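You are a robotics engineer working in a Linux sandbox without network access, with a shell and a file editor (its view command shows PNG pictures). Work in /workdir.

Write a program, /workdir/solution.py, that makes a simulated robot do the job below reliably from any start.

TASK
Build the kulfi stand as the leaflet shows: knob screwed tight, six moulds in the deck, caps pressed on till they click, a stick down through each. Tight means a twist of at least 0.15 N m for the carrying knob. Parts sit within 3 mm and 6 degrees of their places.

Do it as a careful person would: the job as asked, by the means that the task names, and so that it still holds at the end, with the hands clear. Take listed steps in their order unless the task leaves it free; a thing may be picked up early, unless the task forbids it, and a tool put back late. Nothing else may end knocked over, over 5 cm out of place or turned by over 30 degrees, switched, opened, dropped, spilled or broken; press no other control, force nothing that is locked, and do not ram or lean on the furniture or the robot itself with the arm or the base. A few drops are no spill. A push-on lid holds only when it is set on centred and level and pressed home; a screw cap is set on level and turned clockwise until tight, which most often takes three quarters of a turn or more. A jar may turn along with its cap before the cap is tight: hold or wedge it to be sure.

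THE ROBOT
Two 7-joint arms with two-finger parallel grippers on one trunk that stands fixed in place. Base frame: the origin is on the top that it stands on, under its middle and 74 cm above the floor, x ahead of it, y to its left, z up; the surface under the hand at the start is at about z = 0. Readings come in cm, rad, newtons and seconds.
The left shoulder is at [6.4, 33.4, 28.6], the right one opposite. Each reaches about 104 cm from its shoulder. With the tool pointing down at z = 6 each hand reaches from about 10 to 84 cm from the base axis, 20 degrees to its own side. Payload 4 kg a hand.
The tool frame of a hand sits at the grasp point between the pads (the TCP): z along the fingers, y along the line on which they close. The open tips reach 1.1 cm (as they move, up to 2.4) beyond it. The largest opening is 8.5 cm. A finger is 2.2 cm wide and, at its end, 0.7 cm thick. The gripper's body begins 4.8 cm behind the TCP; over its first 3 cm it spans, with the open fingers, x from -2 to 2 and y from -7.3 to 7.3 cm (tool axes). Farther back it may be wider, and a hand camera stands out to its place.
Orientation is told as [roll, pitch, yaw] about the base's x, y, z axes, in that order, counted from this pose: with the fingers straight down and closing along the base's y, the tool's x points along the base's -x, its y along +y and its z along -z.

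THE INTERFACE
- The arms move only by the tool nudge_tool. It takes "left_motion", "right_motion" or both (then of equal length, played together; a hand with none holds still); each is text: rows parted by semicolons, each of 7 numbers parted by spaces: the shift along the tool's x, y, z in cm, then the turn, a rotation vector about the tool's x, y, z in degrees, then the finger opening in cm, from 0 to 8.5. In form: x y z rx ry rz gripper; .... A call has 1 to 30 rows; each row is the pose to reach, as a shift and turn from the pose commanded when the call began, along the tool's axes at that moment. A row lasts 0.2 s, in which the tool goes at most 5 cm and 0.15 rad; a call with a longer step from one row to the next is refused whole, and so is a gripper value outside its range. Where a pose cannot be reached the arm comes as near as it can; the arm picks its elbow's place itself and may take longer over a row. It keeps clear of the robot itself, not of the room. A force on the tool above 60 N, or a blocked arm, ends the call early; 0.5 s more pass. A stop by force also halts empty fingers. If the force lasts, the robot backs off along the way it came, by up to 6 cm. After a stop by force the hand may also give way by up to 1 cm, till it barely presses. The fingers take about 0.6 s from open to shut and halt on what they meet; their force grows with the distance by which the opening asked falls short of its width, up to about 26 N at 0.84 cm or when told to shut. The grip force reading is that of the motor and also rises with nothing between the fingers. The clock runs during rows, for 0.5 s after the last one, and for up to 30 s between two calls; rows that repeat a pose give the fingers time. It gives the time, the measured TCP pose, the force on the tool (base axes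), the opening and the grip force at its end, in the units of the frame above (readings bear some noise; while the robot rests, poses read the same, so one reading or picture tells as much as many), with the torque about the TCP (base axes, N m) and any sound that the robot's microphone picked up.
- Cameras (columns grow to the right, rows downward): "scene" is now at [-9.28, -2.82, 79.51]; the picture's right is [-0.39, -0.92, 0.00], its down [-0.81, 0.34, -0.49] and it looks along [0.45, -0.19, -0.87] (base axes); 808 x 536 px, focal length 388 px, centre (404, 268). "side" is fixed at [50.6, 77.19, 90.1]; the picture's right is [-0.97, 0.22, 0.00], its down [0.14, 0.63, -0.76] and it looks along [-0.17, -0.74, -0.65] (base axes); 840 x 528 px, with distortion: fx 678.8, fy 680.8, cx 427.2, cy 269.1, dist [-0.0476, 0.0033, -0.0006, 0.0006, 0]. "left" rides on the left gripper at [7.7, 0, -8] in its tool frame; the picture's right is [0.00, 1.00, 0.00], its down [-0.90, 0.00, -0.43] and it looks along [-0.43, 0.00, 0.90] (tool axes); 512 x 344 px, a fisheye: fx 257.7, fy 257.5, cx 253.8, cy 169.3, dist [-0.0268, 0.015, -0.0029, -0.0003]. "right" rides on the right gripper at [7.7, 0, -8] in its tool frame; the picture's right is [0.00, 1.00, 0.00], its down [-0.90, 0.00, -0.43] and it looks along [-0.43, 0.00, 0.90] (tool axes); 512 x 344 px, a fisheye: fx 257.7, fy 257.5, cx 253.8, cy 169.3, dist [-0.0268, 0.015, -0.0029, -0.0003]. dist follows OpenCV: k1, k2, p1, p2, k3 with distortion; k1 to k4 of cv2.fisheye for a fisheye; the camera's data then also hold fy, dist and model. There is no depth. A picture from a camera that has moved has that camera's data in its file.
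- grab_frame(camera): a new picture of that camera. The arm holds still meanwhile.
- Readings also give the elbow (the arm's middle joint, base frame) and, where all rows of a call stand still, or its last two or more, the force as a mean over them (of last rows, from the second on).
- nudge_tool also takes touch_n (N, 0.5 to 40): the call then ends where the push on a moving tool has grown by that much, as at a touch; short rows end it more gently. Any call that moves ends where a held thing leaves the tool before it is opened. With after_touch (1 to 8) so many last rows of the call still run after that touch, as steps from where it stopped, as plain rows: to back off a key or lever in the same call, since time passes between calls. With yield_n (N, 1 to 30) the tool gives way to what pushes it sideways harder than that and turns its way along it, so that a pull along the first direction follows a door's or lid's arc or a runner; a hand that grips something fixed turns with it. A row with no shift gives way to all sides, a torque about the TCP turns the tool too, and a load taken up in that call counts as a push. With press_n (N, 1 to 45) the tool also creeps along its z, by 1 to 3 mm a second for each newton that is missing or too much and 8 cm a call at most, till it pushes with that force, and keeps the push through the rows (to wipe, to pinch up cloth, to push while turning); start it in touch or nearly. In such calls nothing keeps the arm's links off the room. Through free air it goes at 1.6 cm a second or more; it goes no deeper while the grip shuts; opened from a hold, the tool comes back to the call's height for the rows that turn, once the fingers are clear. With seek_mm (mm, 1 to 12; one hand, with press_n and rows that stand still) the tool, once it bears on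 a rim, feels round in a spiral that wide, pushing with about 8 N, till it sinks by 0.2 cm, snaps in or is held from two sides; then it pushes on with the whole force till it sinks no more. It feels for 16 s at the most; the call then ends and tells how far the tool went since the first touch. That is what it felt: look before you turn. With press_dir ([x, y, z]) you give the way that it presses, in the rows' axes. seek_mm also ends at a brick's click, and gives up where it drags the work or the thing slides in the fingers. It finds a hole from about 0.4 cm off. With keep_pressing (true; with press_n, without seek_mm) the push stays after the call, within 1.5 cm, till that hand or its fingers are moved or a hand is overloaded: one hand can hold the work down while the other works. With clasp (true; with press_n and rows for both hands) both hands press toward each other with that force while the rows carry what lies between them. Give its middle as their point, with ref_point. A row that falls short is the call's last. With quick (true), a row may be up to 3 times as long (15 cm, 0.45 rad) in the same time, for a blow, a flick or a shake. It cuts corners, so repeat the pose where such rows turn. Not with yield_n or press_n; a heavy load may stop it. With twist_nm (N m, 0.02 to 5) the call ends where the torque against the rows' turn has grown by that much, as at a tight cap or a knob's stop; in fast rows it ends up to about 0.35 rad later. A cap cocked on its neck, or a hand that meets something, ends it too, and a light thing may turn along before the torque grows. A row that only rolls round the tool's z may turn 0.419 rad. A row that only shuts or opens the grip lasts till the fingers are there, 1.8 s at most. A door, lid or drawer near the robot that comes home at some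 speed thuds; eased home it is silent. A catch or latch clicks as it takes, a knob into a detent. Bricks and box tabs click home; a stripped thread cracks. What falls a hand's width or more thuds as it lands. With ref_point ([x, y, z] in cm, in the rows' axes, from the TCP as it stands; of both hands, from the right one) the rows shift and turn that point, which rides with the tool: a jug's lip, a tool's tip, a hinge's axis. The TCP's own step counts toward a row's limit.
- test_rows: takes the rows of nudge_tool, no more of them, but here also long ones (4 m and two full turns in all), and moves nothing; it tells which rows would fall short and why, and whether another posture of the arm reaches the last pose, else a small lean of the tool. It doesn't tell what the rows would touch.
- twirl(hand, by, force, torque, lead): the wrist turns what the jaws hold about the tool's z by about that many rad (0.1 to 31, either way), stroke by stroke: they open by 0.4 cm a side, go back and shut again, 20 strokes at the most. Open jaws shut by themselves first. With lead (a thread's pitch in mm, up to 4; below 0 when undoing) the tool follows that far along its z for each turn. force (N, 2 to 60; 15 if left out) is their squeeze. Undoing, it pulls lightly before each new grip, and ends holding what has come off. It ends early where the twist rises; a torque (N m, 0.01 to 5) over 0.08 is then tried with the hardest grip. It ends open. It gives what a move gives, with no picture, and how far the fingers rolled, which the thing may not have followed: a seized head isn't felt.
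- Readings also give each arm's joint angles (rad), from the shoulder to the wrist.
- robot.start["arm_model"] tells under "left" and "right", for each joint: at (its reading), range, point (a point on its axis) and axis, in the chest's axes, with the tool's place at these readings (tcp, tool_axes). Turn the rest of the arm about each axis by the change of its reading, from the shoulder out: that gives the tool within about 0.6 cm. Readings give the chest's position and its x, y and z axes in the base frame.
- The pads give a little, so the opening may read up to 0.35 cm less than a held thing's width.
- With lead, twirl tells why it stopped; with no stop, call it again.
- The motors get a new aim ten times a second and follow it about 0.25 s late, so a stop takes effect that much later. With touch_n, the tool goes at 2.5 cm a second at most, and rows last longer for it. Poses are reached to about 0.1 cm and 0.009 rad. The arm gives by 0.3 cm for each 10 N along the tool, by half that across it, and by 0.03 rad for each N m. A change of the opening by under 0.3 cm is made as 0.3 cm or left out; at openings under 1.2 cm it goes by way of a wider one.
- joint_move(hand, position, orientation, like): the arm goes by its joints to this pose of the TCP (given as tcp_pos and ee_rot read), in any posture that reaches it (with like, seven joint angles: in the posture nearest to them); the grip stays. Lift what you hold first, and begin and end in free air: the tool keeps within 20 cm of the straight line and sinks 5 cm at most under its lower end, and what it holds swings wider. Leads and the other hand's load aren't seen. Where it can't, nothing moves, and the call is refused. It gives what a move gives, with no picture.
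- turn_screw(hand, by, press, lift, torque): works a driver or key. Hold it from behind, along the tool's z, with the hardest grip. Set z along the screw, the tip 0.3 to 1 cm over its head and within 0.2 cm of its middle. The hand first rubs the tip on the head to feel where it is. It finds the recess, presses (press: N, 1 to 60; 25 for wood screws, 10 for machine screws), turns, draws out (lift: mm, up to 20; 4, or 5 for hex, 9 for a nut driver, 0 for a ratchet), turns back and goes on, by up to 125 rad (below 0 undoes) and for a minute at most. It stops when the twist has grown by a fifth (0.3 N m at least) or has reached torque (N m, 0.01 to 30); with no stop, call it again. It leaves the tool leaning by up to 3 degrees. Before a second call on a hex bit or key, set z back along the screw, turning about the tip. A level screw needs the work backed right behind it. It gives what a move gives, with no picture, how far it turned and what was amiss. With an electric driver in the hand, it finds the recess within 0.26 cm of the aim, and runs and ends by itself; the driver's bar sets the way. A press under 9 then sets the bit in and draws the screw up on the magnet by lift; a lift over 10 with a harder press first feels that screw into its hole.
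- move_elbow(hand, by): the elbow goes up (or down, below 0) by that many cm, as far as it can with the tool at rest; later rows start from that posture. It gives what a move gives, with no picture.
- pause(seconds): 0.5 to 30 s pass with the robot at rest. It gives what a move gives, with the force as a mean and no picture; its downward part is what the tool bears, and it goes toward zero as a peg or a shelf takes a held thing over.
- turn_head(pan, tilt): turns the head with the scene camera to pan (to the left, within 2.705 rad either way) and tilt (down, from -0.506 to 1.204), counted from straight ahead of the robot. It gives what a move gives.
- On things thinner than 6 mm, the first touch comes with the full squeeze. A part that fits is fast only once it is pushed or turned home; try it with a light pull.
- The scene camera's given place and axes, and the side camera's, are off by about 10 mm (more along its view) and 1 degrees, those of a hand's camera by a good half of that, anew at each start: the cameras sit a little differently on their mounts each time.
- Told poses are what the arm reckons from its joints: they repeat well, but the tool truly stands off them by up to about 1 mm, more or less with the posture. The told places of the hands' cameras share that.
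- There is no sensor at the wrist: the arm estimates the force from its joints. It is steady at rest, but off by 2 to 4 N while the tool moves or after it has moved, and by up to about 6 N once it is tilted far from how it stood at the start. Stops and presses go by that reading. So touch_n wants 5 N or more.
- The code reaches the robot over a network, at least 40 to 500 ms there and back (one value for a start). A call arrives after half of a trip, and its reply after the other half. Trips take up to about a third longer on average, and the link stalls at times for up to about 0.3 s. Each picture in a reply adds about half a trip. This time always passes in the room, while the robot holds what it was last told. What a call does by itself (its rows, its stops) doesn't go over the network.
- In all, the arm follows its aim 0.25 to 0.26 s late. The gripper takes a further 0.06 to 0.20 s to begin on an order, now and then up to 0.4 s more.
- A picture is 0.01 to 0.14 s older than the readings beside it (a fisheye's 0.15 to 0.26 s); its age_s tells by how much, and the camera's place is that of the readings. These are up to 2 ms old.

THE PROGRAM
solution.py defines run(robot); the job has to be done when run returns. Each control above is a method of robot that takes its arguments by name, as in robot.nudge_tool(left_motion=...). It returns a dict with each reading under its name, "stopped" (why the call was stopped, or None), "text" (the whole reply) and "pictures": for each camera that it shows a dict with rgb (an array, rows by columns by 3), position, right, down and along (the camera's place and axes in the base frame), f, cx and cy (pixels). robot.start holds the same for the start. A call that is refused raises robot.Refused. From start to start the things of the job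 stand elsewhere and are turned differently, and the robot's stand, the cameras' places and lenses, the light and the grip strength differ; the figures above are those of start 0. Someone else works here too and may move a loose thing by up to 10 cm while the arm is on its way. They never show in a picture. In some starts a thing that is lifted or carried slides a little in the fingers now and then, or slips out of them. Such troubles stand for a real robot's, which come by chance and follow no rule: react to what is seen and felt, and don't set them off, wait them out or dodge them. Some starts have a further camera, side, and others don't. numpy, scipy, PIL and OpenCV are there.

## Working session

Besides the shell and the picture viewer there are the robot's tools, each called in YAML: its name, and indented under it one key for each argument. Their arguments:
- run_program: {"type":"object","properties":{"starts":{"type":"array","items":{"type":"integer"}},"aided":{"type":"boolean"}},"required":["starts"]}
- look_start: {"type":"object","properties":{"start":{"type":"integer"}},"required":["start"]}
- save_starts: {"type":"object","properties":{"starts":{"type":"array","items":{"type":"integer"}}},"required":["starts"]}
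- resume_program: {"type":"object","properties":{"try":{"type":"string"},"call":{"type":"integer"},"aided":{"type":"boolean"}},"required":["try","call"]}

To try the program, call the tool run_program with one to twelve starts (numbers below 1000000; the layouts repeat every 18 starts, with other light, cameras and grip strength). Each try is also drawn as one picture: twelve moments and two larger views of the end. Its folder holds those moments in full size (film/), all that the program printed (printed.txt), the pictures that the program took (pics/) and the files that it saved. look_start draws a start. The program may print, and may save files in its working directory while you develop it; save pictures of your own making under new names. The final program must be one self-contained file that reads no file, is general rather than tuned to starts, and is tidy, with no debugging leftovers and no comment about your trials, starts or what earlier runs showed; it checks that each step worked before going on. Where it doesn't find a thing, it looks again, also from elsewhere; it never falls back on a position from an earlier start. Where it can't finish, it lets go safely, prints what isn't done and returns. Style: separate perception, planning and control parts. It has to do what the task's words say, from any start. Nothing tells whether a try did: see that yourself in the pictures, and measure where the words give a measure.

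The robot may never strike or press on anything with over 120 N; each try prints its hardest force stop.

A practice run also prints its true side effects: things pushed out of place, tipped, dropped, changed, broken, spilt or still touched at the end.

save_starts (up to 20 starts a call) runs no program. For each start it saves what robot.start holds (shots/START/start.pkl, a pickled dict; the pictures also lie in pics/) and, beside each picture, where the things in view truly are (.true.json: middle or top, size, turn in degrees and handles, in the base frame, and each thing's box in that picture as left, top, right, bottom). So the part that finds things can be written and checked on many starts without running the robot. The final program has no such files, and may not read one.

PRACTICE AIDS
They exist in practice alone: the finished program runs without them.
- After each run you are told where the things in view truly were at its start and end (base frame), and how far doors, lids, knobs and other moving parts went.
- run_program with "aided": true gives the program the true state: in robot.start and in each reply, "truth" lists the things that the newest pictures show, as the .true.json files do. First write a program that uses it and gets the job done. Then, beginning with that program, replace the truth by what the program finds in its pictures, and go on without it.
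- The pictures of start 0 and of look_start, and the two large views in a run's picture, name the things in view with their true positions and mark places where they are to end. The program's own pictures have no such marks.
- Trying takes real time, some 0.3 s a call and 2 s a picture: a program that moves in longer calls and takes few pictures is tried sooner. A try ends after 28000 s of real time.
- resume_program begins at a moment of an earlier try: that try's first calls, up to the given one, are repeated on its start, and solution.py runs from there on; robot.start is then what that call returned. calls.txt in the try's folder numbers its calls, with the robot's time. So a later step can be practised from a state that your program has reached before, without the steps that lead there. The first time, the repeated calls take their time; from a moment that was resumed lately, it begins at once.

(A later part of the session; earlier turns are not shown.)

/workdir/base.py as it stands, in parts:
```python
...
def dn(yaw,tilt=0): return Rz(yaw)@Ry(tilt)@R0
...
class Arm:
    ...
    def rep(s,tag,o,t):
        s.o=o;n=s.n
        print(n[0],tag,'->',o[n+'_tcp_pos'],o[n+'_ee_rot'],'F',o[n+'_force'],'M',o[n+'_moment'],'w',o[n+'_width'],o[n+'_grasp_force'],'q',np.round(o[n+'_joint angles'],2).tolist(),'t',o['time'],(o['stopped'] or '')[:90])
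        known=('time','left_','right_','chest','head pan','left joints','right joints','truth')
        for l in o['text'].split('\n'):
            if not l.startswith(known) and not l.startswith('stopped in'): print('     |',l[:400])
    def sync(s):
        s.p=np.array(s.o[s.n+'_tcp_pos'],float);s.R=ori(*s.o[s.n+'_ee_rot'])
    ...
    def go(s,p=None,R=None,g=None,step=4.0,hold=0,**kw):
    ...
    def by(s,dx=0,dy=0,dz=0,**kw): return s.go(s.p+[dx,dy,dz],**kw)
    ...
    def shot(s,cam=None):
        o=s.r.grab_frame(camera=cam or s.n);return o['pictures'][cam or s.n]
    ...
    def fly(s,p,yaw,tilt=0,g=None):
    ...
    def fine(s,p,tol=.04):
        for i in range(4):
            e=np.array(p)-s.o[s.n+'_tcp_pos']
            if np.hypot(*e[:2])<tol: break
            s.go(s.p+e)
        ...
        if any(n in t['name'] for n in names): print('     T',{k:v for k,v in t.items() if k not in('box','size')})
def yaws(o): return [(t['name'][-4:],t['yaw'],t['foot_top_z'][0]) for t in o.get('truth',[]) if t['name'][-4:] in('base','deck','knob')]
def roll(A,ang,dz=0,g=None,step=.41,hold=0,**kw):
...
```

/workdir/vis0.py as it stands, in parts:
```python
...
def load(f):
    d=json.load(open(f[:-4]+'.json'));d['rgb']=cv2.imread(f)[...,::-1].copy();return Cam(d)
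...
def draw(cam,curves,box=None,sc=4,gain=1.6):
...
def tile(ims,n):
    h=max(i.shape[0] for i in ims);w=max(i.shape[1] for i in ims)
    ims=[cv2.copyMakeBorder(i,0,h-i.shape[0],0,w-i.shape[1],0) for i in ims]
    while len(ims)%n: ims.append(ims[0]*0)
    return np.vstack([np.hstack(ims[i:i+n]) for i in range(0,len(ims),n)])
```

```bash
cd /workdir && cat > e1.py <<'EOF'
def near(o,name,p):
    ts=[t for t in o.get('truth',[]) if name in t['name']]
    if ts:
        t=min(ts,key=lambda t:np.hypot(*(np.array(t['centre'][:2])-p[:2])));print('     T',t['name'],t['centre'],t['tilt'],t['foot_top_z'])
def free(A):
    A.sync()
def run(robot):
    A=Arm(robot,'right')
    c=(34.72,-48.0);H=np.array([41.75,-17.75])
    A.fly([*c,20],2.0,g=4);A.go([*c,6]);A.shot();A.go([*c,3.6]);A.shot();A.go(g=0,hold=1);A.shot();A.go(g=4,hold=1)
    A.go([*c,3.6],dn(3.57));A.fine([*c,3.6]);A.shot();A.go(g=0,hold=1);A.shot();A.by(dz=-1,touch_n=6);A.shot();A.by(dz=10);A.sync();A.shot()
    A.fly([*H,16],3.57);A.fine([*H,16]);A.shot();A.go([*H,14]);A.fine([*H,14]);A.shot()
    for off in ((0,0),(.1,0),(-.1,0),(0,.1),(0,-.1),(.2,0),(-.2,0),(0,.2),(0,-.2),(0,0)):
        print('OFF',off)
        A.go([*(H+off),13.2]);A.fine([*(H+off),13.2]);A.by(dz=-2.5,touch_n=5);A.shot();near(A.o,'mould',H)
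        A.by(dz=1.5);A.sync()
    A.go([*H,13.2]);A.fine([*H,13.2]);A.by(dz=-2.5,touch_n=5)
    for f in (8,12,16,20,25,30):
        o=robot.nudge_tool(right_motion='0 0 0 0 0 0 0;'*7+'0 0 0 0 0 0 0',press_n=f);A.rep('press %d'%f,o,0)
        if 'click' in o['text']: break
    A.shot();A.sync();near(A.o,'mould',H)
    A.go(g=4,hold=1);A.by(dz=3);A.shot();A.by(dz=5);A.shot()
EOF
cat base.py e1.py > solution.py
```

```text
(no output)
```

resume_program:
  try: "008_start0"
  call: 109
  aided: true

```text
start 0: the program ran to its end; ended at 424 s after 110 calls; force stops 0; side effects: none; picture: runs/009_start0/film.png
truly, at the start (base frame, cm): kulfi stand base middle [37.8, -23.0, 4.4], turned -90.0 degrees; six-hole deck middle [48.6, 7.3, 1.1], turned -91.0 degrees; kulfi mould middle [7.6, -13.6, 4.3], turned -83.0 degrees; bamboo stick middle [47.2, -48.8, 7.4], turned 85.0 degrees; kulfi mould middle [47.4, -6.7, 4.3], turned -73.0 degrees; bamboo stick middle [46.8, -53.3, 7.4], turned 85.0 degrees; kulfi mould middle [9.5, 3.3, 4.3], turned 13.0 degrees; bamboo stick middle [46.4, -57.8, 7.4], turned 85.0 degrees; kulfi mould middle [32.0, 1.2, 4.3], turned -90.0 degrees; bamboo stick middle [51.2, -49.2, 7.4], turned 85.0 degrees; kulfi mould middle [39.9, -9.3, 4.3], turned 159.0 degrees; bamboo stick middle [50.8, -53.6, 7.4], turned 85.0 degrees; kulfi mould middle [25.9, -3.1, 4.3], turned -86.0 degrees; bamboo stick middle [50.4, -58.1, 7.4], turned 85.0 degrees; carrying knob middle [42.8, -39.5, 1.4], turned -77.0 degrees; mould cap middle [15.2, -24.1, 1.0], turned 163.0 degrees
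truly, at the end (base frame, cm): kulfi stand base middle [37.7, -22.9, 4.4], turned -97.0 degrees; six-hole deck middle [37.7, -22.9, 6.5], turned -98.0 degrees; kulfi mould middle [7.6, -13.6, 4.3], turned -83.0 degrees; bamboo stick middle [47.2, -48.8, 7.4], turned 85.0 degrees; kulfi mould middle [47.4, -6.7, 4.3], turned -73.0 degrees; bamboo stick middle [46.8, -53.3, 7.4], turned 85.0 degrees; kulfi mould middle [9.5, 3.3, 4.3], turned 13.0 degrees; bamboo stick middle [46.4, -57.8, 7.4], turned 85.0 degrees; kulfi mould middle [35.4, -16.8, 4.9], turned -117.0 degrees; bamboo stick middle [51.2, -49.2, 7.4], turned 85.0 degrees; kulfi mould middle [41.9, -17.6, 4.9], turned 140.0 degrees; bamboo stick middle [50.8, -53.6, 7.4], turned 85.0 degrees; kulfi mould middle [25.9, -3.1, 4.3], turned -86.0 degrees; bamboo stick middle [50.4, -58.1, 7.4], turned 85.0 degrees; carrying knob middle [37.7, -22.9, 9.0], turned -166.0 degrees; mould cap middle [15.2, -24.1, 1.0], turned 163.0 degrees
403.2 stopped in row 1 (right hand): the force on the tool changed by as much as was asked; the 
     T kulfi mould [41.8, -17.7, 4.9] 1 [0.6, 9.2]
r go [ 41.76 -17.79  13.52] g0  -> [41.72, -17.78, 13.56] [-0.004, 0.002, -2.707] F [-1.1, 0.8, -1.3] M [-0.17, -0.35, -0.11] w 1.47 25.5 q [0.15, 0.44, -0.34, 1.95, 0.2, 0.78, -0.16] t 404.2 
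r go [ 41.75 -17.75  13.2 ] g0  -> [41.75, -17.75, 13.18] [-0.004, 0.0, -2.707] F [0.1, -0.3, 0.3] M [-0.04, -0.14, -0.08] w 1.47 25.7 q [0.15, 0.45, -0.34, 1.95, 0.2, 0.77, -0.16] t 405.0 
r go [ 41.75 -17.75  10.7 ] g0 {'touch_n': 5} -> [41.75, -17.78, 12.02] [-0.004, 0.002, -2.707] F [0.4, 0.2, 1.4] M [-0.03, -0.12, 0.01] w 1.47 25.7 q [0.16, 0.47, -0.32, 1.97, 0.21, 0.74, -0.17] t 406.5 stopped in row 1 (right hand): the force on the tool changed by as much as was asked; the 
r press 8 -> [41.79, -17.73, 11.99] [-0.002, 0.004, -2.707] F [-1.0, -0.6, 8.9] M [0.03, -0.22, 0.03] w 1.47 25.9 q [0.16, 0.47, -0.32, 1.97, 0.22, 0.73, -0.18] t 408.7 
r press 12 -> [41.82, -17.7, 11.99] [-0.002, 0.006, -2.707] F [-1.6, -0.8, 11.6] M [-0.01, -0.21, 0.03] w 1.47 25.0 q [0.16, 0.47, -0.32, 1.97, 0.22, 0.73, -0.18] t 410.9 
r press 16 -> [41.86, -17.68, 11.98] [-0.002, 0.006, -2.707] F [-2.1, -0.8, 16.2] M [-0.1, -0.01, 0.07] w 1.47 25.8 q [0.16, 0.47, -0.32, 1.97, 0.22, 0.73, -0.18] t 413.2 
r press 20 -> [41.85, -17.66, 11.86] [-0.003, 0.007, -2.707] F [-2.8, -0.3, 20.0] M [-0.09, -0.07, 0.05] w 1.47 25.8 q [0.16, 0.47, -0.32, 1.97, 0.22, 0.72, -0.18] t 415.4 
     | heard: snap
r press 25 -> [41.91, -17.63, 11.87] [-0.003, 0.007, -2.707] F [-3.9, -0.7, 26.1] M [-0.2, -0.06, 0.05] w 1.47 25.7 q [0.16, 0.48, -0.32, 1.97, 0.22, 0.72, -0.18] t 417.6 
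r press 30 -> [42.02, -17.59, 11.86] [-0.002, 0.009, -2.707] F [-4.2, -1.3, 30.4] M [-0.22, 0.02, 0.08] w 1.47 26.0 q [0.16, 0.48, -0.32, 1.97, 0.22, 0.72, -0.18] t 419.8 
     T kulfi mould [41.9, -17.6, 4.8] 1 [0.6, 9.1]
r go [ 42.02 -17.59  11.86] g4  -> [42.01, -17.59, 11.87] [-0.002, 0.007, -2.707] F [-0.6, -0.3, -0.2] M [-0.04, -0.14, -0.05] w 4.0 0.0 q [0.16, 0.48, -0.32, 1.96, 0.22, 0.73, -0.18] t 421.9 
r go [ 42.02 -17.59  14.86] g4  -> [41.81, -17.75, 13.54] [-0.003, -0.003, -2.707] F [0.0, 0.9, 0.7] M [-0.23, -0.11, -0.12] w 4.0 0.1 q [0.15, 0.45, -0.33, 1.94, 0.2, 0.79, -0.16] t 422.8 
r go [ 41.81 -17.75  18.54] g4  -> [41.83, -17.7, 18.56] [-0.002, -0.002, -2.707] F [0.5, 0.5, 0.6] M [-0.11, -0.05, -0.07] w 4.0 0.0 q [0.13, 0.36, -0.36, 1.87, 0.15, 0.94, -0.12] t 424.0
```

```bash
cd /workdir && sed -e 's/ q \[[^]]*\]//' runs/009_start0/printed.txt | grep -v "^r go \[.* 13.[0-9]* *\] g0  ->" | cut -c1-200; ls runs/009_start0/pics/*.png | tr '\n' ' '
```

```text
r fly [ 34.72 -48.    20.  ] -> [34.68, -47.98, 20.16] [0.006, 0.003, 2.0] F [-0.4, 0.6, 0.7] M [-0.19, -0.2, 0.01] w 4.0 0.0 t 325.2 
r go [ 34.72 -48.     6.  ] g4  -> [34.68, -48.02, 6.15] [0.007, 0.005, 2.002] F [-0.3, 0.1, 1.9] M [0.1, -0.22, -0.01] w 4.0 0.0 t 326.8 
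r go [ 34.72 -48.     3.6 ] g4  -> [34.66, -48.12, 3.78] [0.009, 0.003, 2.002] F [0.3, 0.9, 1.4] M [-0.21, 0.09, 0.07] w 4.0 0.1 t 327.8 
r go [ 34.72 -48.     3.6 ] g0  -> [34.7, -48.12, 3.79] [0.007, 0.005, 2.002] F [0.7, 1.3, 1.9] M [-0.24, 0.08, 0.08] w 1.6 25.5 t 329.4 
r go [ 34.72 -48.     3.6 ] g4  -> [34.69, -48.12, 3.79] [0.007, 0.005, 2.002] F [0.6, 1.4, 1.6] M [-0.23, 0.07, 0.06] w 4.0 0.0 t 330.8 
r go [ 34.72 -48.     3.6 ] g4  -> [34.73, -48.04, 3.76] [0.007, -0.003, -2.712] F [-1.1, 0.1, 0.3] M [0.02, -0.4, -0.01] w 4.0 0.0 t 333.9 
r go [ 34.71 -47.96   3.44] g4  -> [34.66, -48.04, 3.61] [0.007, -0.003, -2.716] F [-0.5, -0.4, 0.7] M [0.13, -0.28, 0.07] w 4.0 0.1 t 334.7 
r go [ 34.77 -47.92   3.43] g4  -> [34.82, -47.98, 3.61] [0.007, -0.003, -2.716] F [0.0, -0.6, 0.8] M [0.11, -0.21, -0.06] w 4.0 0.2 t 335.5 
r go [ 34.67 -47.94   3.42] g4  -> [34.67, -48.02, 3.59] [0.007, -0.003, -2.716] F [0.1, -0.7, -0.1] M [0.16, -0.16, -0.07] w 4.0 0.1 t 336.4 
r go [ 34.72 -47.92   3.43] g4  -> [34.68, -48.02, 3.59] [0.007, -0.003, -2.716] F [-0.1, -0.3, -0.2] M [0.12, -0.19, -0.1] w 4.0 0.1 t 337.2 
r go [ 34.72 -47.92   3.43] g0  -> [34.68, -48.01, 3.59] [0.007, -0.003, -2.716] F [0.0, -0.5, 0.0] M [0.13, -0.21, -0.07] w 1.57 25.8 t 338.8 
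r go [ 34.72 -47.92   2.43] g0 {'touch_n': 6} -> [34.7, -48.03, 3.58] [0.007, -0.003, -2.716] F [0.4, 1.1, 0.8] M [-0.14, -0.07, -0.1] w 1.57 26.2 t 340.1 stopped in row 1 (right hand): the force on t
r fly [ 41.75 -17.75  16.  ] -> [41.6, -17.68, 16.01] [-0.004, -0.004, -2.709] F [0.5, -0.4, 1.0] M [0.02, -0.01, -0.03] w 1.57 25.8 t 344.1 
r go [ 41.9  -17.82  15.99] g0  -> [41.8, -17.84, 16.0] [-0.004, 0.0, -2.709] F [-0.7, -0.3, 0.6] M [0.0, -0.08, -0.02] w 1.57 25.5 t 344.9 
r go [ 41.85 -17.73  15.99] g0  -> [41.69, -17.77, 15.98] [-0.004, 0.002, -2.709] F [-0.9, 0.2, -0.1] M [-0.09, -0.14, 0.05] w 1.57 26.0 t 345.7 
r go [ 41.91 -17.71  16.01] g0  -> [41.81, -17.75, 15.99] [-0.004, 0.0, -2.709] F [-0.5, -0.2, -0.4] M [-0.01, -0.09, 0.01] w 1.57 26.2 t 346.6 
r go [ 41.85 -17.71  16.02] g0  -> [41.73, -17.71, 15.97] [-0.004, 0.002, -2.709] F [-0.8, 0.1, -0.2] M [0.02, -0.16, 0.01] w 1.57 25.8 t 347.4 
r go [ 41.75 -17.75  14.  ] g0  -> [41.62, -17.8, 14.01] [-0.004, 0.0, -2.707] F [-1.3, 0.6, 0.1] M [-0.15, -0.24, -0.08] w 1.57 25.5 t 348.4 
OFF (0, 0)
r go [ 41.89 -17.68  10.75] g0 {'touch_n': 5} -> [41.85, -17.71, 12.12] [-0.004, 0.002, -2.709] F [-0.8, -0.3, 0.5] M [0.13, -0.25, -0.04] w 1.57 25.6 t 355.9 stopped in row 1 (right hand): the force 
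     T kulfi mould [41.8, -17.7, 4.9] 0 [0.6, 9.1]
OFF (0.1, 0)
r go [ 41.89 -17.78  10.63] g0 {'touch_n': 5} -> [41.93, -17.77, 12.1] [-0.005, 0.002, -2.707] F [-0.5, 0.2, 1.7] M [0.05, -0.25, 0.03] w 1.57 25.9 t 362.5 stopped in row 1 (right hand): the force on 
     T kulfi mould [41.8, -17.7, 4.9] 1 [0.6, 9.2]
OFF (-0.1, 0)
r go [ 41.64 -17.82  10.64] g0 {'touch_n': 5} -> [41.71, -17.75, 12.11] [-0.004, 0.002, -2.707] F [0.3, -0.2, 2.4] M [-0.19, -0.04, -0.08] w 1.57 25.5 t 369.1 stopped in row 1 (right hand): the force 
     T kulfi mould [41.7, -17.7, 4.9] 0 [0.6, 9.1]
OFF (0, 0.1)
r go [ 41.75 -17.65  10.7 ] g0 {'touch_n': 5} -> [41.77, -17.7, 12.1] [-0.004, 0.002, -2.707] F [-0.2, 0.5, 0.5] M [-0.09, -0.02, -0.04] w 1.57 26.0 t 372.4 stopped in row 1 (right hand): the force on
     T kulfi mould [41.8, -17.7, 4.9] 0 [0.6, 9.1]
OFF (0, -0.1)
r go [ 41.75 -17.8   10.78] g0 {'touch_n': 5} -> [41.71, -17.77, 12.07] [-0.004, 0.002, -2.707] F [0.7, 1.0, 1.8] M [-0.16, -0.15, -0.11] w 1.57 25.5 t 379.0 stopped in row 1 (right hand): the force o
     T kulfi mould [41.7, -17.7, 4.9] 0 [0.6, 9.1]
OFF (0.2, 0)
r go [ 42.04 -17.76  10.78] g0 {'touch_n': 5} -> [41.99, -17.72, 12.61] [-0.004, 0.0, -2.707] F [1.0, -0.8, 0.1] M [0.13, 0.07, -0.07] w 1.57 25.8 t 385.4 stopped in row 1 (right hand): the force on t
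     T kulfi mould [41.7, -17.7, 4.9] 0 [0.6, 9.1]
r go [ 41.99 -17.72  14.11] g0  -> [42.03, -17.74, 14.18] [-0.004, 0.002, -2.709] F [0.2, 0.2, 0.8] M [-0.03, -0.24, -0.21] w 1.57 25.9 t 386.4 
OFF (-0.2, 0)
r go [ 41.55 -17.75  10.7 ] g0 {'touch_n': 5} -> [41.61, -17.72, 12.55] [-0.004, 0.0, -2.709] F [-0.8, 0.2, -0.8] M [0.07, -0.29, 0.01] w 1.57 26.0 t 388.5 stopped in row 1 (right hand): the force on 
     T kulfi mould [41.7, -17.7, 4.9] 0 [0.6, 9.1]
r go [ 41.61 -17.72  14.05] g0  -> [41.49, -17.75, 14.1] [-0.004, 0.002, -2.709] F [-0.1, -0.1, 0.7] M [0.09, -0.06, -0.17] w 1.57 25.4 t 389.6 
OFF (0, 0.2)
r go [ 41.68 -17.53  10.63] g0 {'touch_n': 5} -> [41.74, -17.52, 12.54] [-0.004, 0.0, -2.709] F [0.3, 1.4, 1.0] M [-0.24, -0.11, -0.1] w 1.57 26.1 t 395.0 stopped in row 1 (right hand): the force on t
     T kulfi mould [41.7, -17.7, 4.9] 0 [0.6, 9.1]
r go [ 41.74 -17.52  14.04] g0  -> [41.68, -17.56, 14.06] [-0.004, 0.0, -2.709] F [-0.4, -0.1, 0.4] M [-0.03, -0.19, -0.13] w 1.57 25.7 t 396.0 
OFF (0, -0.2)
r go [ 41.75 -17.95  10.7 ] g0 {'touch_n': 5} -> [41.75, -17.92, 12.58] [-0.004, 0.0, -2.707] F [1.2, -1.0, 1.0] M [0.16, -0.02, -0.06] w 1.54 25.9 t 398.2 stopped in row 1 (right hand): the force on 
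     T kulfi mould [41.8, -17.7, 4.9] 0 [0.6, 9.1]
r go [ 41.75 -17.92  14.08] g0  -> [41.78, -17.89, 14.17] [-0.004, 0.002, -2.707] F [0.2, -0.5, 0.9] M [0.09, -0.17, -0.1] w 1.54 26.2 t 399.2 
OFF (0, 0)
r go [ 41.75 -17.76  10.8 ] g0 {'touch_n': 5} -> [41.76, -17.79, 12.02] [-0.004, 0.002, -2.709] F [0.5, 0.1, 1.1] M [-0.06, -0.12, -0.07] w 1.47 25.8 t 403.2 stopped in row 1 (right hand): the force o
     T kulfi mould [41.8, -17.7, 4.9] 1 [0.6, 9.2]
r go [ 41.75 -17.75  10.7 ] g0 {'touch_n': 5} -> [41.75, -17.78, 12.02] [-0.004, 0.002, -2.707] F [0.4, 0.2, 1.4] M [-0.03, -0.12, 0.01] w 1.47 25.7 t 406.5 stopped in row 1 (right hand): the force on
r press 8 -> [41.79, -17.73, 11.99] [-0.002, 0.004, -2.707] F [-1.0, -0.6, 8.9] M [0.03, -0.22, 0.03] w 1.47 25.9 t 408.7 
r press 12 -> [41.82, -17.7, 11.99] [-0.002, 0.006, -2.707] F [-1.6, -0.8, 11.6] M [-0.01, -0.21, 0.03] w 1.47 25.0 t 410.9 
r press 16 -> [41.86, -17.68, 11.98] [-0.002, 0.006, -2.707] F [-2.1, -0.8, 16.2] M [-0.1, -0.01, 0.07] w 1.47 25.8 t 413.2 
r press 20 -> [41.85, -17.66, 11.86] [-0.003, 0.007, -2.707] F [-2.8, -0.3, 20.0] M [-0.09, -0.07, 0.05] w 1.47 25.8 t 415.4 
     | heard: snap
r press 25 -> [41.91, -17.63, 11.87] [-0.003, 0.007, -2.707] F [-3.9, -0.7, 26.1] M [-0.2, -0.06, 0.05] w 1.47 25.7 t 417.6 
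r press 30 -> [42.02, -17.59, 11.86] [-0.002, 0.009, -2.707] F [-4.2, -1.3, 30.4] M [-0.22, 0.02, 0.08] w 1.47 26.0 t 419.8 
     T kulfi mould [41.9, -17.6, 4.8] 1 [0.6, 9.1]
r go [ 42.02 -17.59  11.86] g4  -> [42.01, -17.59, 11.87] [-0.002, 0.007, -2.707] F [-0.6, -0.3, -0.2] M [-0.04, -0.14, -0.05] w 4.0 0.0 t 421.9 
r go [ 42.02 -17.59  14.86] g4  -> [41.81, -17.75, 13.54] [-0.003, -0.003, -2.707] F [0.0, 0.9, 0.7] M [-0.23, -0.11, -0.12] w 4.0 0.1 t 422.8 
r go [ 41.81 -17.75  18.54] g4  -> [41.83, -17.7, 18.56] [-0.002, -0.002, -2.707] F [0.5, 0.5, 0.6] M [-0.11, -0.05, -0.07] w 4.0 0.0 t 424.0 
runs/009_start0/pics/134_right.png runs/009_start0/pics/136_right.png runs/009_start0/pics/139_right.png runs/009_start0/pics/146_right.png runs/009_start0/pics/148_right.png runs/009_start0/pics/150_right.png runs/009_start0/pics/152_right.png runs/009_start0/pics/159_right.png runs/009_start0/pics/165_right.png runs/009_start0/pics/170_right.png runs/009_start0/pics/178_right.png runs/009_start0/pics/187_right.png runs/009_start0/pics/191_right.png runs/009_start0/pics/199_right.png runs/009_start0/pics/208_right.png runs/009_start0/pics/212_right.png runs/009_start0/pics/220_right.png runs/009_start0/pics/224_right.png runs/009_start0/pics/230_right.png runs/009_start0/pics/241_right.png runs/009_start0/pics/244_right.png runs/009_start0/pics/246_right.png 
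```

```bash
cd /workdir && python -c "
from vis0 import *
ims=[draw(load('runs/009_start0/pics/%s_right.png'%n),[],box=(0,0,512,344),sc=1,gain=1.5) for n in ('134','146','150','152','159','165','170','241','246')]
cv2.imwrite('v/a.png',tile(ims,3))"
```

```text
(no output)
```

View /workdir/v/a.png

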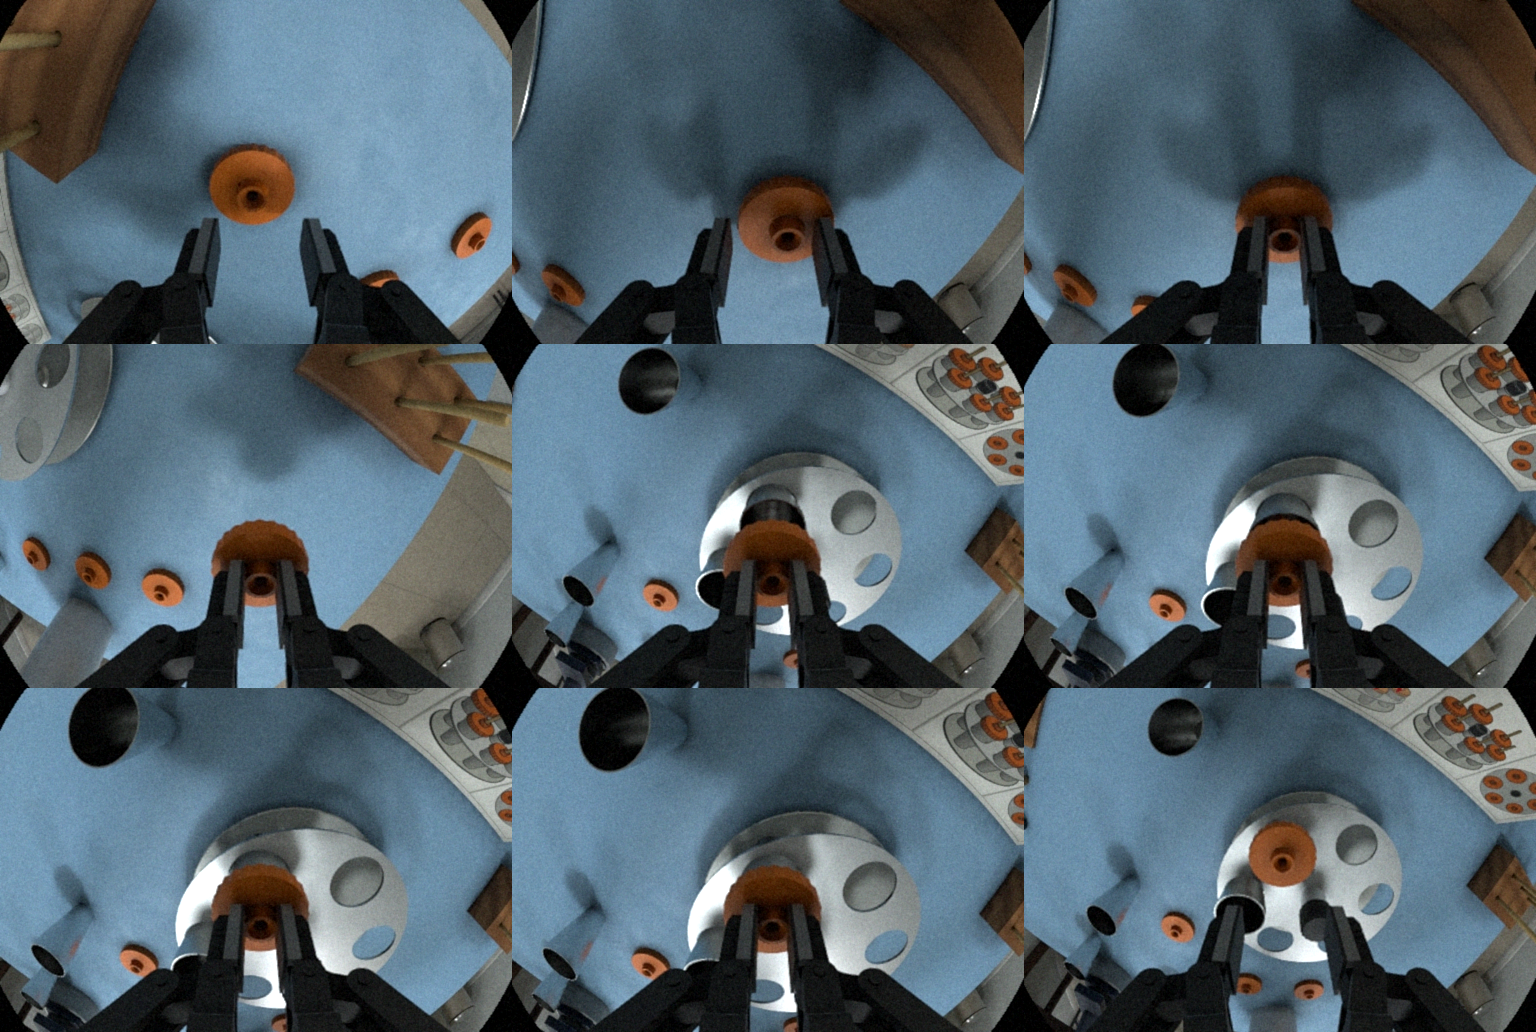

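```bash
cd /workdir && tail -3 runs/009_start0/calls.txt && cat > e2.py <<'EOF'
def near(o,name,p):
    ts=[t for t in o.get('truth',[]) if name in t['name']]
    if ts:
        t=min(ts,key=lambda t:np.hypot(*(np.array(t['centre'][:2])-p[:2])));print('     T',t['name'],t['centre'],t['tilt'],t['foot_top_z'])
def run(robot):
    A=Arm(robot,'right')
    c=(47.2,-48.8);H=np.array([41.85,-17.65])
    A.fly([*c,22],1.5,g=2.5);A.shot();A.go([*c,17.5]);A.fine([*c,17.5]);A.shot();A.go([*c,13.8]);A.shot();A.go(g=0,hold=1);A.shot();A.go([*c,27]);A.shot();near(A.o,'stick',c)
    A.fly([*H,27],3.0);A.shot();A.go([*H,24.5]);A.fine([*H,24.5]);A.shot();near(A.o,'stick',H)
    for off in ((0,0),(.2,0),(-.2,0),(0,.2),(0,-.2),(.35,0),(-.35,0),(0,.35),(0,-.35)):
        print('OFF',off)
        A.go([*(H+off),24.2]);A.fine([*(H+off),24.2],.07);A.by(dz=-2.8,touch_n=5);A.shot();near(A.o,'stick',H)
        A.go([*A.p[:2],24.2]);A.sync()
    A.go([*H,24.2]);A.fine([*H,24.2])
    for k in range(12):
        o=A.by(dz=-1,touch_n=6,hold=1);near(A.o,'stick',H)
        if k%3==0: A.shot()
        if o['stopped']: break
    for f in (6,10,14):
        o=robot.nudge_tool(right_motion='0 0 0 0 0 0 0;'*7+'0 0 0 0 0 0 0',press_n=f);A.rep('press %d'%f,o,0);near(A.o,'stick',H)
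    A.shot();A.sync()
    A.go(g=2.5,hold=1);A.by(dz=4);A.shot();A.by(dz=5);A.shot();near(A.o,'stick',H)
EOF
cat base.py e2.py > solution.py
```

```text
217 422.9 s grab_frame
218 424.0 s nudge_tool
219 424.1 s grab_frame
```

resume_program:
  try: "009_start0"
  call: 219
  aided: true

```text
start 0: the program ran to its end; ended at 508 s after 90 calls; force stops 0; side effects: none; picture: runs/010_start0/film.png
truly, at the start (base frame, cm): kulfi stand base middle [37.8, -23.0, 4.4], turned -90.0 degrees; six-hole deck middle [48.6, 7.3, 1.1], turned -91.0 degrees; kulfi mould middle [7.6, -13.6, 4.3], turned -83.0 degrees; bamboo stick middle [47.2, -48.8, 7.4], turned 85.0 degrees; kulfi mould middle [47.4, -6.7, 4.3], turned -73.0 degrees; bamboo stick middle [46.8, -53.3, 7.4], turned 85.0 degrees; kulfi mould middle [9.5, 3.3, 4.3], turned 13.0 degrees; bamboo stick middle [46.4, -57.8, 7.4], turned 85.0 degrees; kulfi mould middle [32.0, 1.2, 4.3], turned -90.0 degrees; bamboo stick middle [51.2, -49.2, 7.4], turned 85.0 degrees; kulfi mould middle [39.9, -9.3, 4.3], turned 159.0 degrees; bamboo stick middle [50.8, -53.6, 7.4], turned 85.0 degrees; kulfi mould middle [25.9, -3.1, 4.3], turned -86.0 degrees; bamboo stick middle [50.4, -58.1, 7.4], turned 85.0 degrees; carrying knob middle [42.8, -39.5, 1.4], turned -77.0 degrees; mould cap middle [15.2, -24.1, 1.0], turned 163.0 degrees
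truly, at the end (base frame, cm): kulfi stand base middle [37.7, -22.9, 4.4], turned -97.0 degrees; six-hole deck middle [37.7, -22.9, 6.5], turned -98.0 degrees; kulfi mould middle [7.6, -13.6, 4.3], turned -83.0 degrees; bamboo stick middle [41.8, -17.7, 7.8], turned 171.0 degrees; kulfi mould middle [47.4, -6.7, 4.3], turned -73.0 degrees; bamboo stick middle [46.8, -53.3, 7.4], turned 85.0 degrees; kulfi mould middle [9.5, 3.3, 4.3], turned 13.0 degrees; bamboo stick middle [46.4, -57.8, 7.4], turned 85.0 degrees; kulfi mould middle [35.4, -16.8, 4.9], turned -117.0 degrees; bamboo stick middle [51.2, -49.1, 7.4], turned 85.0 degrees; kulfi mould middle [41.9, -17.8, 4.9], turned 142.0 degrees; bamboo stick middle [50.8, -53.6, 7.4], turned 85.0 degrees; kulfi mould middle [25.9, -3.1, 4.3], turned -86.0 degrees; bamboo stick middle [50.4, -58.1, 7.4], turned 85.0 degrees; carrying knob middle [37.7, -22.9, 9.0], turned -166.0 degrees; mould cap middle [15.2, -24.1, 1.0], turned 163.0 degrees
[0.26, 0.36, -0.19, 1.9, 0.09, 0.88, -0.64] t 491.8 
     T bamboo stick [41.7, -17.7, 10.8] 0 [4.0, 17.5]
r go [ 41.77 -17.7   16.28] g0 {'touch_n': 6} -> [41.77, -17.71, 16.21] [0.0, 0.004, 2.995] F [-0.7, 0.4, 0.4] M [-0.22, -0.3, -0.01] w 0.58 24.3 q [0.26, 0.38, -0.18, 1.92, 0.09, 0.85, -0.64] t 493.2 
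     T bamboo stick [41.8, -17.7, 9.8] 0 [3.0, 16.5]
r go [ 41.77 -17.7   15.28] g0 {'touch_n': 6} -> [41.75, -17.69, 15.19] [0.0, 0.004, 2.995] F [-0.8, -0.9, 1.6] M [0.09, -0.33, 0.03] w 0.58 24.9 q [0.26, 0.39, -0.18, 1.93, 0.1, 0.82, -0.65] t 494.4 
     T bamboo stick [41.8, -17.7, 8.8] 0 [2.0, 15.5]
r go [ 41.77 -17.7   14.28] g0 {'touch_n': 6} -> [41.74, -17.73, 14.23] [0.0, 0.004, 2.995] F [-0.3, 0.5, 0.6] M [-0.16, -0.3, -0.08] w 0.58 24.4 q [0.27, 0.41, -0.18, 1.95, 0.1, 0.79, -0.65] t 495.6 
     T bamboo stick [41.7, -17.7, 7.8] 0 [1.0, 14.5]
r go [ 41.77 -17.7   13.28] g0 {'touch_n': 6} -> [41.78, -17.72, 14.2] [0.0, 0.004, 2.995] F [-0.8, -2.1, 1.3] M [0.15, -0.34, -0.05] w 0.58 24.7 q [0.27, 0.41, -0.18, 1.94, 0.1, 0.79, -0.65] t 496.9 stopped in row 1 (right hand): the force on the tool changed by as much as was asked; the 
     T bamboo stick [41.8, -17.7, 7.8] 0 [1.0, 14.5]
r press 6 -> [41.82, -17.66, 14.18] [0.002, 0.005, 2.995] F [-0.8, -1.9, 6.2] M [0.05, -0.35, -0.06] w 0.58 24.5 q [0.27, 0.41, -0.18, 1.94, 0.1, 0.79, -0.65] t 499.1 
     T bamboo stick [41.8, -17.7, 7.7] 0 [1.0, 14.5]
r press 10 -> [41.89, -17.69, 14.16] [-0.002, 0.005, 2.995] F [0.2, -2.2, 10.0] M [0.22, -0.07, 0.0] w 0.58 24.0 q [0.27, 0.41, -0.18, 1.94, 0.1, 0.79, -0.65] t 501.3 
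     T bamboo stick [41.8, -17.7, 7.7] 1 [1.0, 14.5]
r press 14 -> [41.94, -17.68, 14.15] [-0.002, 0.009, 2.995] F [-0.2, -2.2, 13.8] M [0.12, -0.12, 0.0] w 0.58 24.5 q [0.27, 0.41, -0.18, 1.94, 0.1, 0.78, -0.65] t 503.5 
     T bamboo stick [41.9, -17.7, 7.7] 1 [1.0, 14.5]
r go [ 41.94 -17.68  14.15] g2.5  -> [41.94, -17.67, 14.17] [-0.002, 0.009, 2.995] F [0.1, -1.4, 0.4] M [0.15, -0.17, 0.01] w 2.5 0.0 q [0.27, 0.41, -0.18, 1.94, 0.1, 0.78, -0.65] t 505.4 
r go [ 41.94 -17.68  18.15] g2.5  -> [41.84, -17.69, 17.57] [-0.005, 0.002, 2.995] F [0.0, 0.0, -0.1] M [0.01, -0.13, 0.03] w 2.5 0.1 q [0.26, 0.36, -0.19, 1.89, 0.08, 0.9, -0.63] t 506.2 
r go [ 41.84 -17.69  22.57] g2.5  -> [41.78, -17.72, 22.58] [-0.005, 0.002, 2.993] F [-0.1, 0.6, 0.5] M [-0.07, -0.11, 0.02] w 2.5 0.1 q [0.25, 0.29, -0.19, 1.81, 0.06, 1.05, -0.61] t 507.4 
     T bamboo stick [41.8, -17.7, 7.8] 0 [1.0, 14.5]
```

```bash
cd /workdir && sed -e 's/ q \[[^]]*\]//' runs/010_start0/printed.txt | grep -v "^r go \[.* 24.[0-9]* *\] g0  ->" | cut -c1-190; ls runs/010_start0/pics/*.png | tr '\n' ' '
```

```text
r fly [ 47.2 -48.8  22. ] -> [47.07, -48.88, 21.94] [-0.007, -0.005, 1.493] F [-0.1, 1.6, 0.1] M [-0.29, -0.13, 0.04] w 2.53 0.0 t 427.8 
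r go [ 47.2 -48.8  17.5] g2.5  -> [47.07, -48.86, 17.44] [-0.002, -0.005, 1.496] F [1.2, -0.3, 0.1] M [-0.14, 0.07, -0.12] w 2.53 0.1 t 429.1 
r go [ 47.33 -48.74  17.56] g2.5  -> [47.25, -48.81, 17.49] [-0.002, -0.004, 1.498] F [-0.3, 0.1, 1.0] M [-0.15, -0.15, 0.01] w 2.53 0.1 t 429.9 
r go [ 47.28 -48.73  17.57] g2.5  -> [47.24, -48.81, 17.47] [-0.002, -0.005, 1.496] F [-0.2, 0.0, 1.3] M [-0.14, -0.15, 0.03] w 2.53 0.0 t 430.8 
r go [ 47.24 -48.72  17.6 ] g2.5  -> [47.14, -48.77, 17.57] [-0.002, -0.005, 1.496] F [-0.8, 1.0, -0.2] M [-0.29, -0.28, -0.16] w 2.53 0.1 t 431.6 
r go [ 47.3  -48.75  17.53] g2.5  -> [47.24, -48.82, 17.46] [-0.002, -0.005, 1.496] F [-0.3, 0.1, 0.3] M [-0.19, -0.12, -0.09] w 2.53 0.0 t 432.4 
r go [ 47.2 -48.8  13.8] g2.5  -> [47.14, -48.79, 13.72] [-0.002, -0.005, 1.498] F [-0.2, 0.1, 0.0] M [-0.24, -0.22, 0.04] w 2.53 0.1 t 433.4 
r go [ 47.2 -48.8  13.8] g0  -> [47.11, -48.82, 13.79] [-0.002, -0.005, 1.498] F [0.4, -0.1, -1.1] M [-0.13, -0.23, -0.01] w 0.58 23.6 t 435.1 
r go [ 47.2 -48.8  27. ] g0  -> [47.03, -48.87, 26.96] [0.0, -0.005, 1.496] F [0.5, -1.4, 0.1] M [0.13, -0.09, 0.03] w 0.58 23.9 t 436.7 
     T bamboo stick [47.1, -48.8, 20.5] 0 [13.8, 27.3]
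r fly [ 41.85 -17.65  27.  ] -> [41.77, -17.67, 27.05] [0.002, 0.005, 2.998] F [0.2, -1.1, 0.4] M [0.17, -0.09, -0.01] w 0.58 23.9 t 439.7 
     T bamboo stick [41.9, -17.6, 18.2] 0 [11.4, 24.9]
OFF (0, 0)
r go [ 41.89 -17.57  21.47] g0 {'touch_n': 5} -> [41.87, -17.61, 21.41] [0.0, 0.004, 2.995] F [-0.3, 0.1, 1.3] M [0.03, -0.17, -0.04] w 0.58 24.1 t 445.1 
     T bamboo stick [41.9, -17.6, 15.0] 0 [8.2, 21.7]
OFF (0.2, 0)
r go [ 42.05 -17.65  21.4 ] g0 {'touch_n': 5} -> [41.97, -17.6, 21.42] [0.0, 0.004, 2.995] F [-0.3, -0.2, 0.8] M [-0.11, -0.15, -0.06] w 0.58 24.3 t 448.7 
     T bamboo stick [42.0, -17.6, 15.0] 0 [8.2, 21.7]
OFF (-0.2, 0)
r go [ 41.69 -17.6   21.45] g0 {'touch_n': 5} -> [41.65, -17.63, 21.44] [0.0, 0.004, 2.995] F [0.7, -0.7, 0.5] M [-0.02, -0.28, -0.2] w 0.58 23.9 t 454.8 
     T bamboo stick [41.7, -17.6, 15.0] 0 [8.3, 21.8]
OFF (0, 0.2)
r go [ 41.77 -17.45  21.44] g0 {'touch_n': 5} -> [41.86, -17.42, 21.35] [0.002, 0.004, 2.995] F [0.1, 0.8, 0.4] M [-0.08, -0.18, 0.01] w 0.58 23.8 t 459.2 
     T bamboo stick [41.8, -17.4, 14.9] 0 [8.2, 21.7]
OFF (0, -0.2)
r go [ 41.85 -17.85  21.4 ] g0 {'touch_n': 5} -> [41.89, -17.92, 21.36] [0.0, 0.004, 2.995] F [0.3, 0.0, 0.4] M [0.0, -0.28, -0.06] w 0.58 24.6 t 462.8 
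     T bamboo stick [41.9, -17.9, 14.9] 0 [8.2, 21.7]
OFF (0.35, 0)
r go [ 42.2  -17.65  21.4 ] g0 {'touch_n': 5} -> [42.31, -17.64, 23.6] [0.0, 0.004, 2.995] F [-0.9, 0.8, 0.2] M [-0.12, -0.26, -0.08] w 0.58 24.2 t 465.9 stopped in row 1 (right hand): the f
     T bamboo stick [42.3, -17.7, 17.2] 0 [10.4, 23.9]
OFF (-0.35, 0)
r go [ 41.5  -17.65  21.4 ] g0 {'touch_n': 5} -> [41.51, -17.68, 21.34] [0.0, 0.004, 2.995] F [-1.0, -0.6, -0.5] M [-0.05, -0.2, -0.04] w 0.58 24.5 t 469.6 
     T bamboo stick [41.5, -17.7, 14.9] 0 [8.2, 21.7]
OFF (0, 0.35)
r go [ 41.85 -17.3   21.4 ] g0 {'touch_n': 5} -> [41.87, -17.31, 21.37] [0.002, 0.004, 2.995] F [-0.7, 0.7, 0.1] M [-0.17, -0.25, -0.13] w 0.58 24.0 t 473.1 
     T bamboo stick [41.9, -17.3, 14.9] 0 [8.2, 21.7]
OFF (0, -0.35)
r go [ 41.87 -17.93  21.4 ] g0 {'touch_n': 5} -> [41.87, -17.91, 21.37] [0.0, 0.004, 2.995] F [0.0, -0.1, -0.2] M [-0.18, -0.07, 0.05] w 0.58 24.3 t 477.6 
     T bamboo stick [41.9, -17.9, 14.9] 0 [8.2, 21.7]
r go [ 41.77 -17.7   23.28] g0 {'touch_n': 6} -> [41.84, -17.7, 23.24] [0.0, 0.004, 2.995] F [-0.5, 1.3, -0.5] M [-0.26, -0.17, -0.05] w 0.58 24.5 t 484.0 
     T bamboo stick [41.8, -17.7, 16.8] 0 [10.1, 23.6]
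r go [ 41.77 -17.7   22.28] g0 {'touch_n': 6} -> [41.84, -17.73, 22.21] [0.0, 0.004, 2.995] F [-0.5, -0.1, 0.3] M [-0.12, -0.23, -0.06] w 0.58 24.3 t 485.4 
     T bamboo stick [41.8, -17.7, 15.8] 0 [9.0, 22.5]
r go [ 41.77 -17.7   21.28] g0 {'touch_n': 6} -> [41.76, -17.67, 21.23] [0.0, 0.004, 2.995] F [-0.6, -0.1, 0.3] M [0.0, -0.19, -0.04] w 0.58 23.5 t 486.6 
     T bamboo stick [41.8, -17.7, 14.8] 0 [8.0, 21.5]
r go [ 41.77 -17.7   20.28] g0 {'touch_n': 6} -> [41.8, -17.67, 20.22] [0.0, 0.004, 2.995] F [-0.3, 0.1, 0.3] M [-0.04, -0.14, 0.0] w 0.58 24.1 t 487.9 
     T bamboo stick [41.8, -17.7, 13.8] 0 [7.0, 20.5]
r go [ 41.77 -17.7   19.28] g0 {'touch_n': 6} -> [41.82, -17.69, 19.26] [0.0, 0.004, 2.995] F [1.0, -0.4, 0.8] M [-0.05, -0.04, 0.06] w 0.58 24.1 t 489.3 
     T bamboo stick [41.8, -17.7, 12.8] 0 [6.0, 19.5]
r go [ 41.77 -17.7   18.28] g0 {'touch_n': 6} -> [41.78, -17.75, 18.2] [0.0, 0.004, 2.995] F [-0.3, -0.6, 0.5] M [-0.05, -0.21, 0.0] w 0.58 24.5 t 490.5 
     T bamboo stick [41.8, -17.8, 11.8] 0 [5.0, 18.5]
r go [ 41.77 -17.7   17.28] g0 {'touch_n': 6} -> [41.73, -17.71, 17.21] [0.0, 0.004, 2.995] F [0.0, 0.0, 0.8] M [-0.13, -0.1, -0.1] w 0.58 24.0 t 491.8 
     T bamboo stick [41.7, -17.7, 10.8] 0 [4.0, 17.5]
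r go [ 41.77 -17.7   16.28] g0 {'touch_n': 6} -> [41.77, -17.71, 16.21] [0.0, 0.004, 2.995] F [-0.7, 0.4, 0.4] M [-0.22, -0.3, -0.01] w 0.58 24.3 t 493.2 
     T bamboo stick [41.8, -17.7, 9.8] 0 [3.0, 16.5]
r go [ 41.77 -17.7   15.28] g0 {'touch_n': 6} -> [41.75, -17.69, 15.19] [0.0, 0.004, 2.995] F [-0.8, -0.9, 1.6] M [0.09, -0.33, 0.03] w 0.58 24.9 t 494.4 
     T bamboo stick [41.8, -17.7, 8.8] 0 [2.0, 15.5]
r go [ 41.77 -17.7   14.28] g0 {'touch_n': 6} -> [41.74, -17.73, 14.23] [0.0, 0.004, 2.995] F [-0.3, 0.5, 0.6] M [-0.16, -0.3, -0.08] w 0.58 24.4 t 495.6 
     T bamboo stick [41.7, -17.7, 7.8] 0 [1.0, 14.5]
r go [ 41.77 -17.7   13.28] g0 {'touch_n': 6} -> [41.78, -17.72, 14.2] [0.0, 0.004, 2.995] F [-0.8, -2.1, 1.3] M [0.15, -0.34, -0.05] w 0.58 24.7 t 496.9 stopped in row 1 (right hand): the f
     T bamboo stick [41.8, -17.7, 7.8] 0 [1.0, 14.5]
r press 6 -> [41.82, -17.66, 14.18] [0.002, 0.005, 2.995] F [-0.8, -1.9, 6.2] M [0.05, -0.35, -0.06] w 0.58 24.5 t 499.1 
     T bamboo stick [41.8, -17.7, 7.7] 0 [1.0, 14.5]
r press 10 -> [41.89, -17.69, 14.16] [-0.002, 0.005, 2.995] F [0.2, -2.2, 10.0] M [0.22, -0.07, 0.0] w 0.58 24.0 t 501.3 
     T bamboo stick [41.8, -17.7, 7.7] 1 [1.0, 14.5]
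r press 14 -> [41.94, -17.68, 14.15] [-0.002, 0.009, 2.995] F [-0.2, -2.2, 13.8] M [0.12, -0.12, 0.0] w 0.58 24.5 t 503.5 
     T bamboo stick [41.9, -17.7, 7.7] 1 [1.0, 14.5]
r go [ 41.94 -17.68  14.15] g2.5  -> [41.94, -17.67, 14.17] [-0.002, 0.009, 2.995] F [0.1, -1.4, 0.4] M [0.15, -0.17, 0.01] w 2.5 0.0 t 505.4 
r go [ 41.94 -17.68  18.15] g2.5  -> [41.84, -17.69, 17.57] [-0.005, 0.002, 2.995] F [0.0, 0.0, -0.1] M [0.01, -0.13, 0.03] w 2.5 0.1 t 506.2 
r go [ 41.84 -17.69  22.57] g2.5  -> [41.78, -17.72, 22.58] [-0.005, 0.002, 2.993] F [-0.1, 0.6, 0.5] M [-0.07, -0.11, 0.02] w 2.5 0.1 t 507.4 
     T bamboo stick [41.8, -17.7, 7.8] 0 [1.0, 14.5]
runs/010_start0/pics/248_right.png runs/010_start0/pics/250_right.png runs/010_start0/pics/256_right.png runs/010_start0/pics/258_right.png runs/010_start0/pics/260_right.png runs/010_start0/pics/262_right.png runs/010_start0/pics/265_right.png runs/010_start0/pics/268_right.png runs/010_start0/pics/272_right.png runs/010_start0/pics/276_right.png runs/010_start0/pics/283_right.png runs/010_start0/pics/288_right.png runs/010_start0/pics/292_right.png runs/010_start0/pics/297_right.png runs/010_start0/pics/301_right.png runs/010_start0/pics/305_right.png runs/010_start0/pics/310_right.png runs/010_start0/pics/318_right.png runs/010_start0/pics/323_right.png runs/010_start0/pics/327_right.png runs/010_start0/pics/331_right.png runs/010_start0/pics/336_right.png runs/010_start0/pics/339_right.png runs/010_start0/pics/341_right.png 
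```

```bash
cd /workdir && python -c "
from vis0 import *
ims=[draw(load('runs/010_start0/pics/%s_right.png'%n),[],box=(0,0,512,344),sc=1,gain=1.5) for n in ('248','250','256','258','260','262','268','272','341')]
cv2.imwrite('v/a.png',tile(ims,3))"
```

```text
(no output)
```

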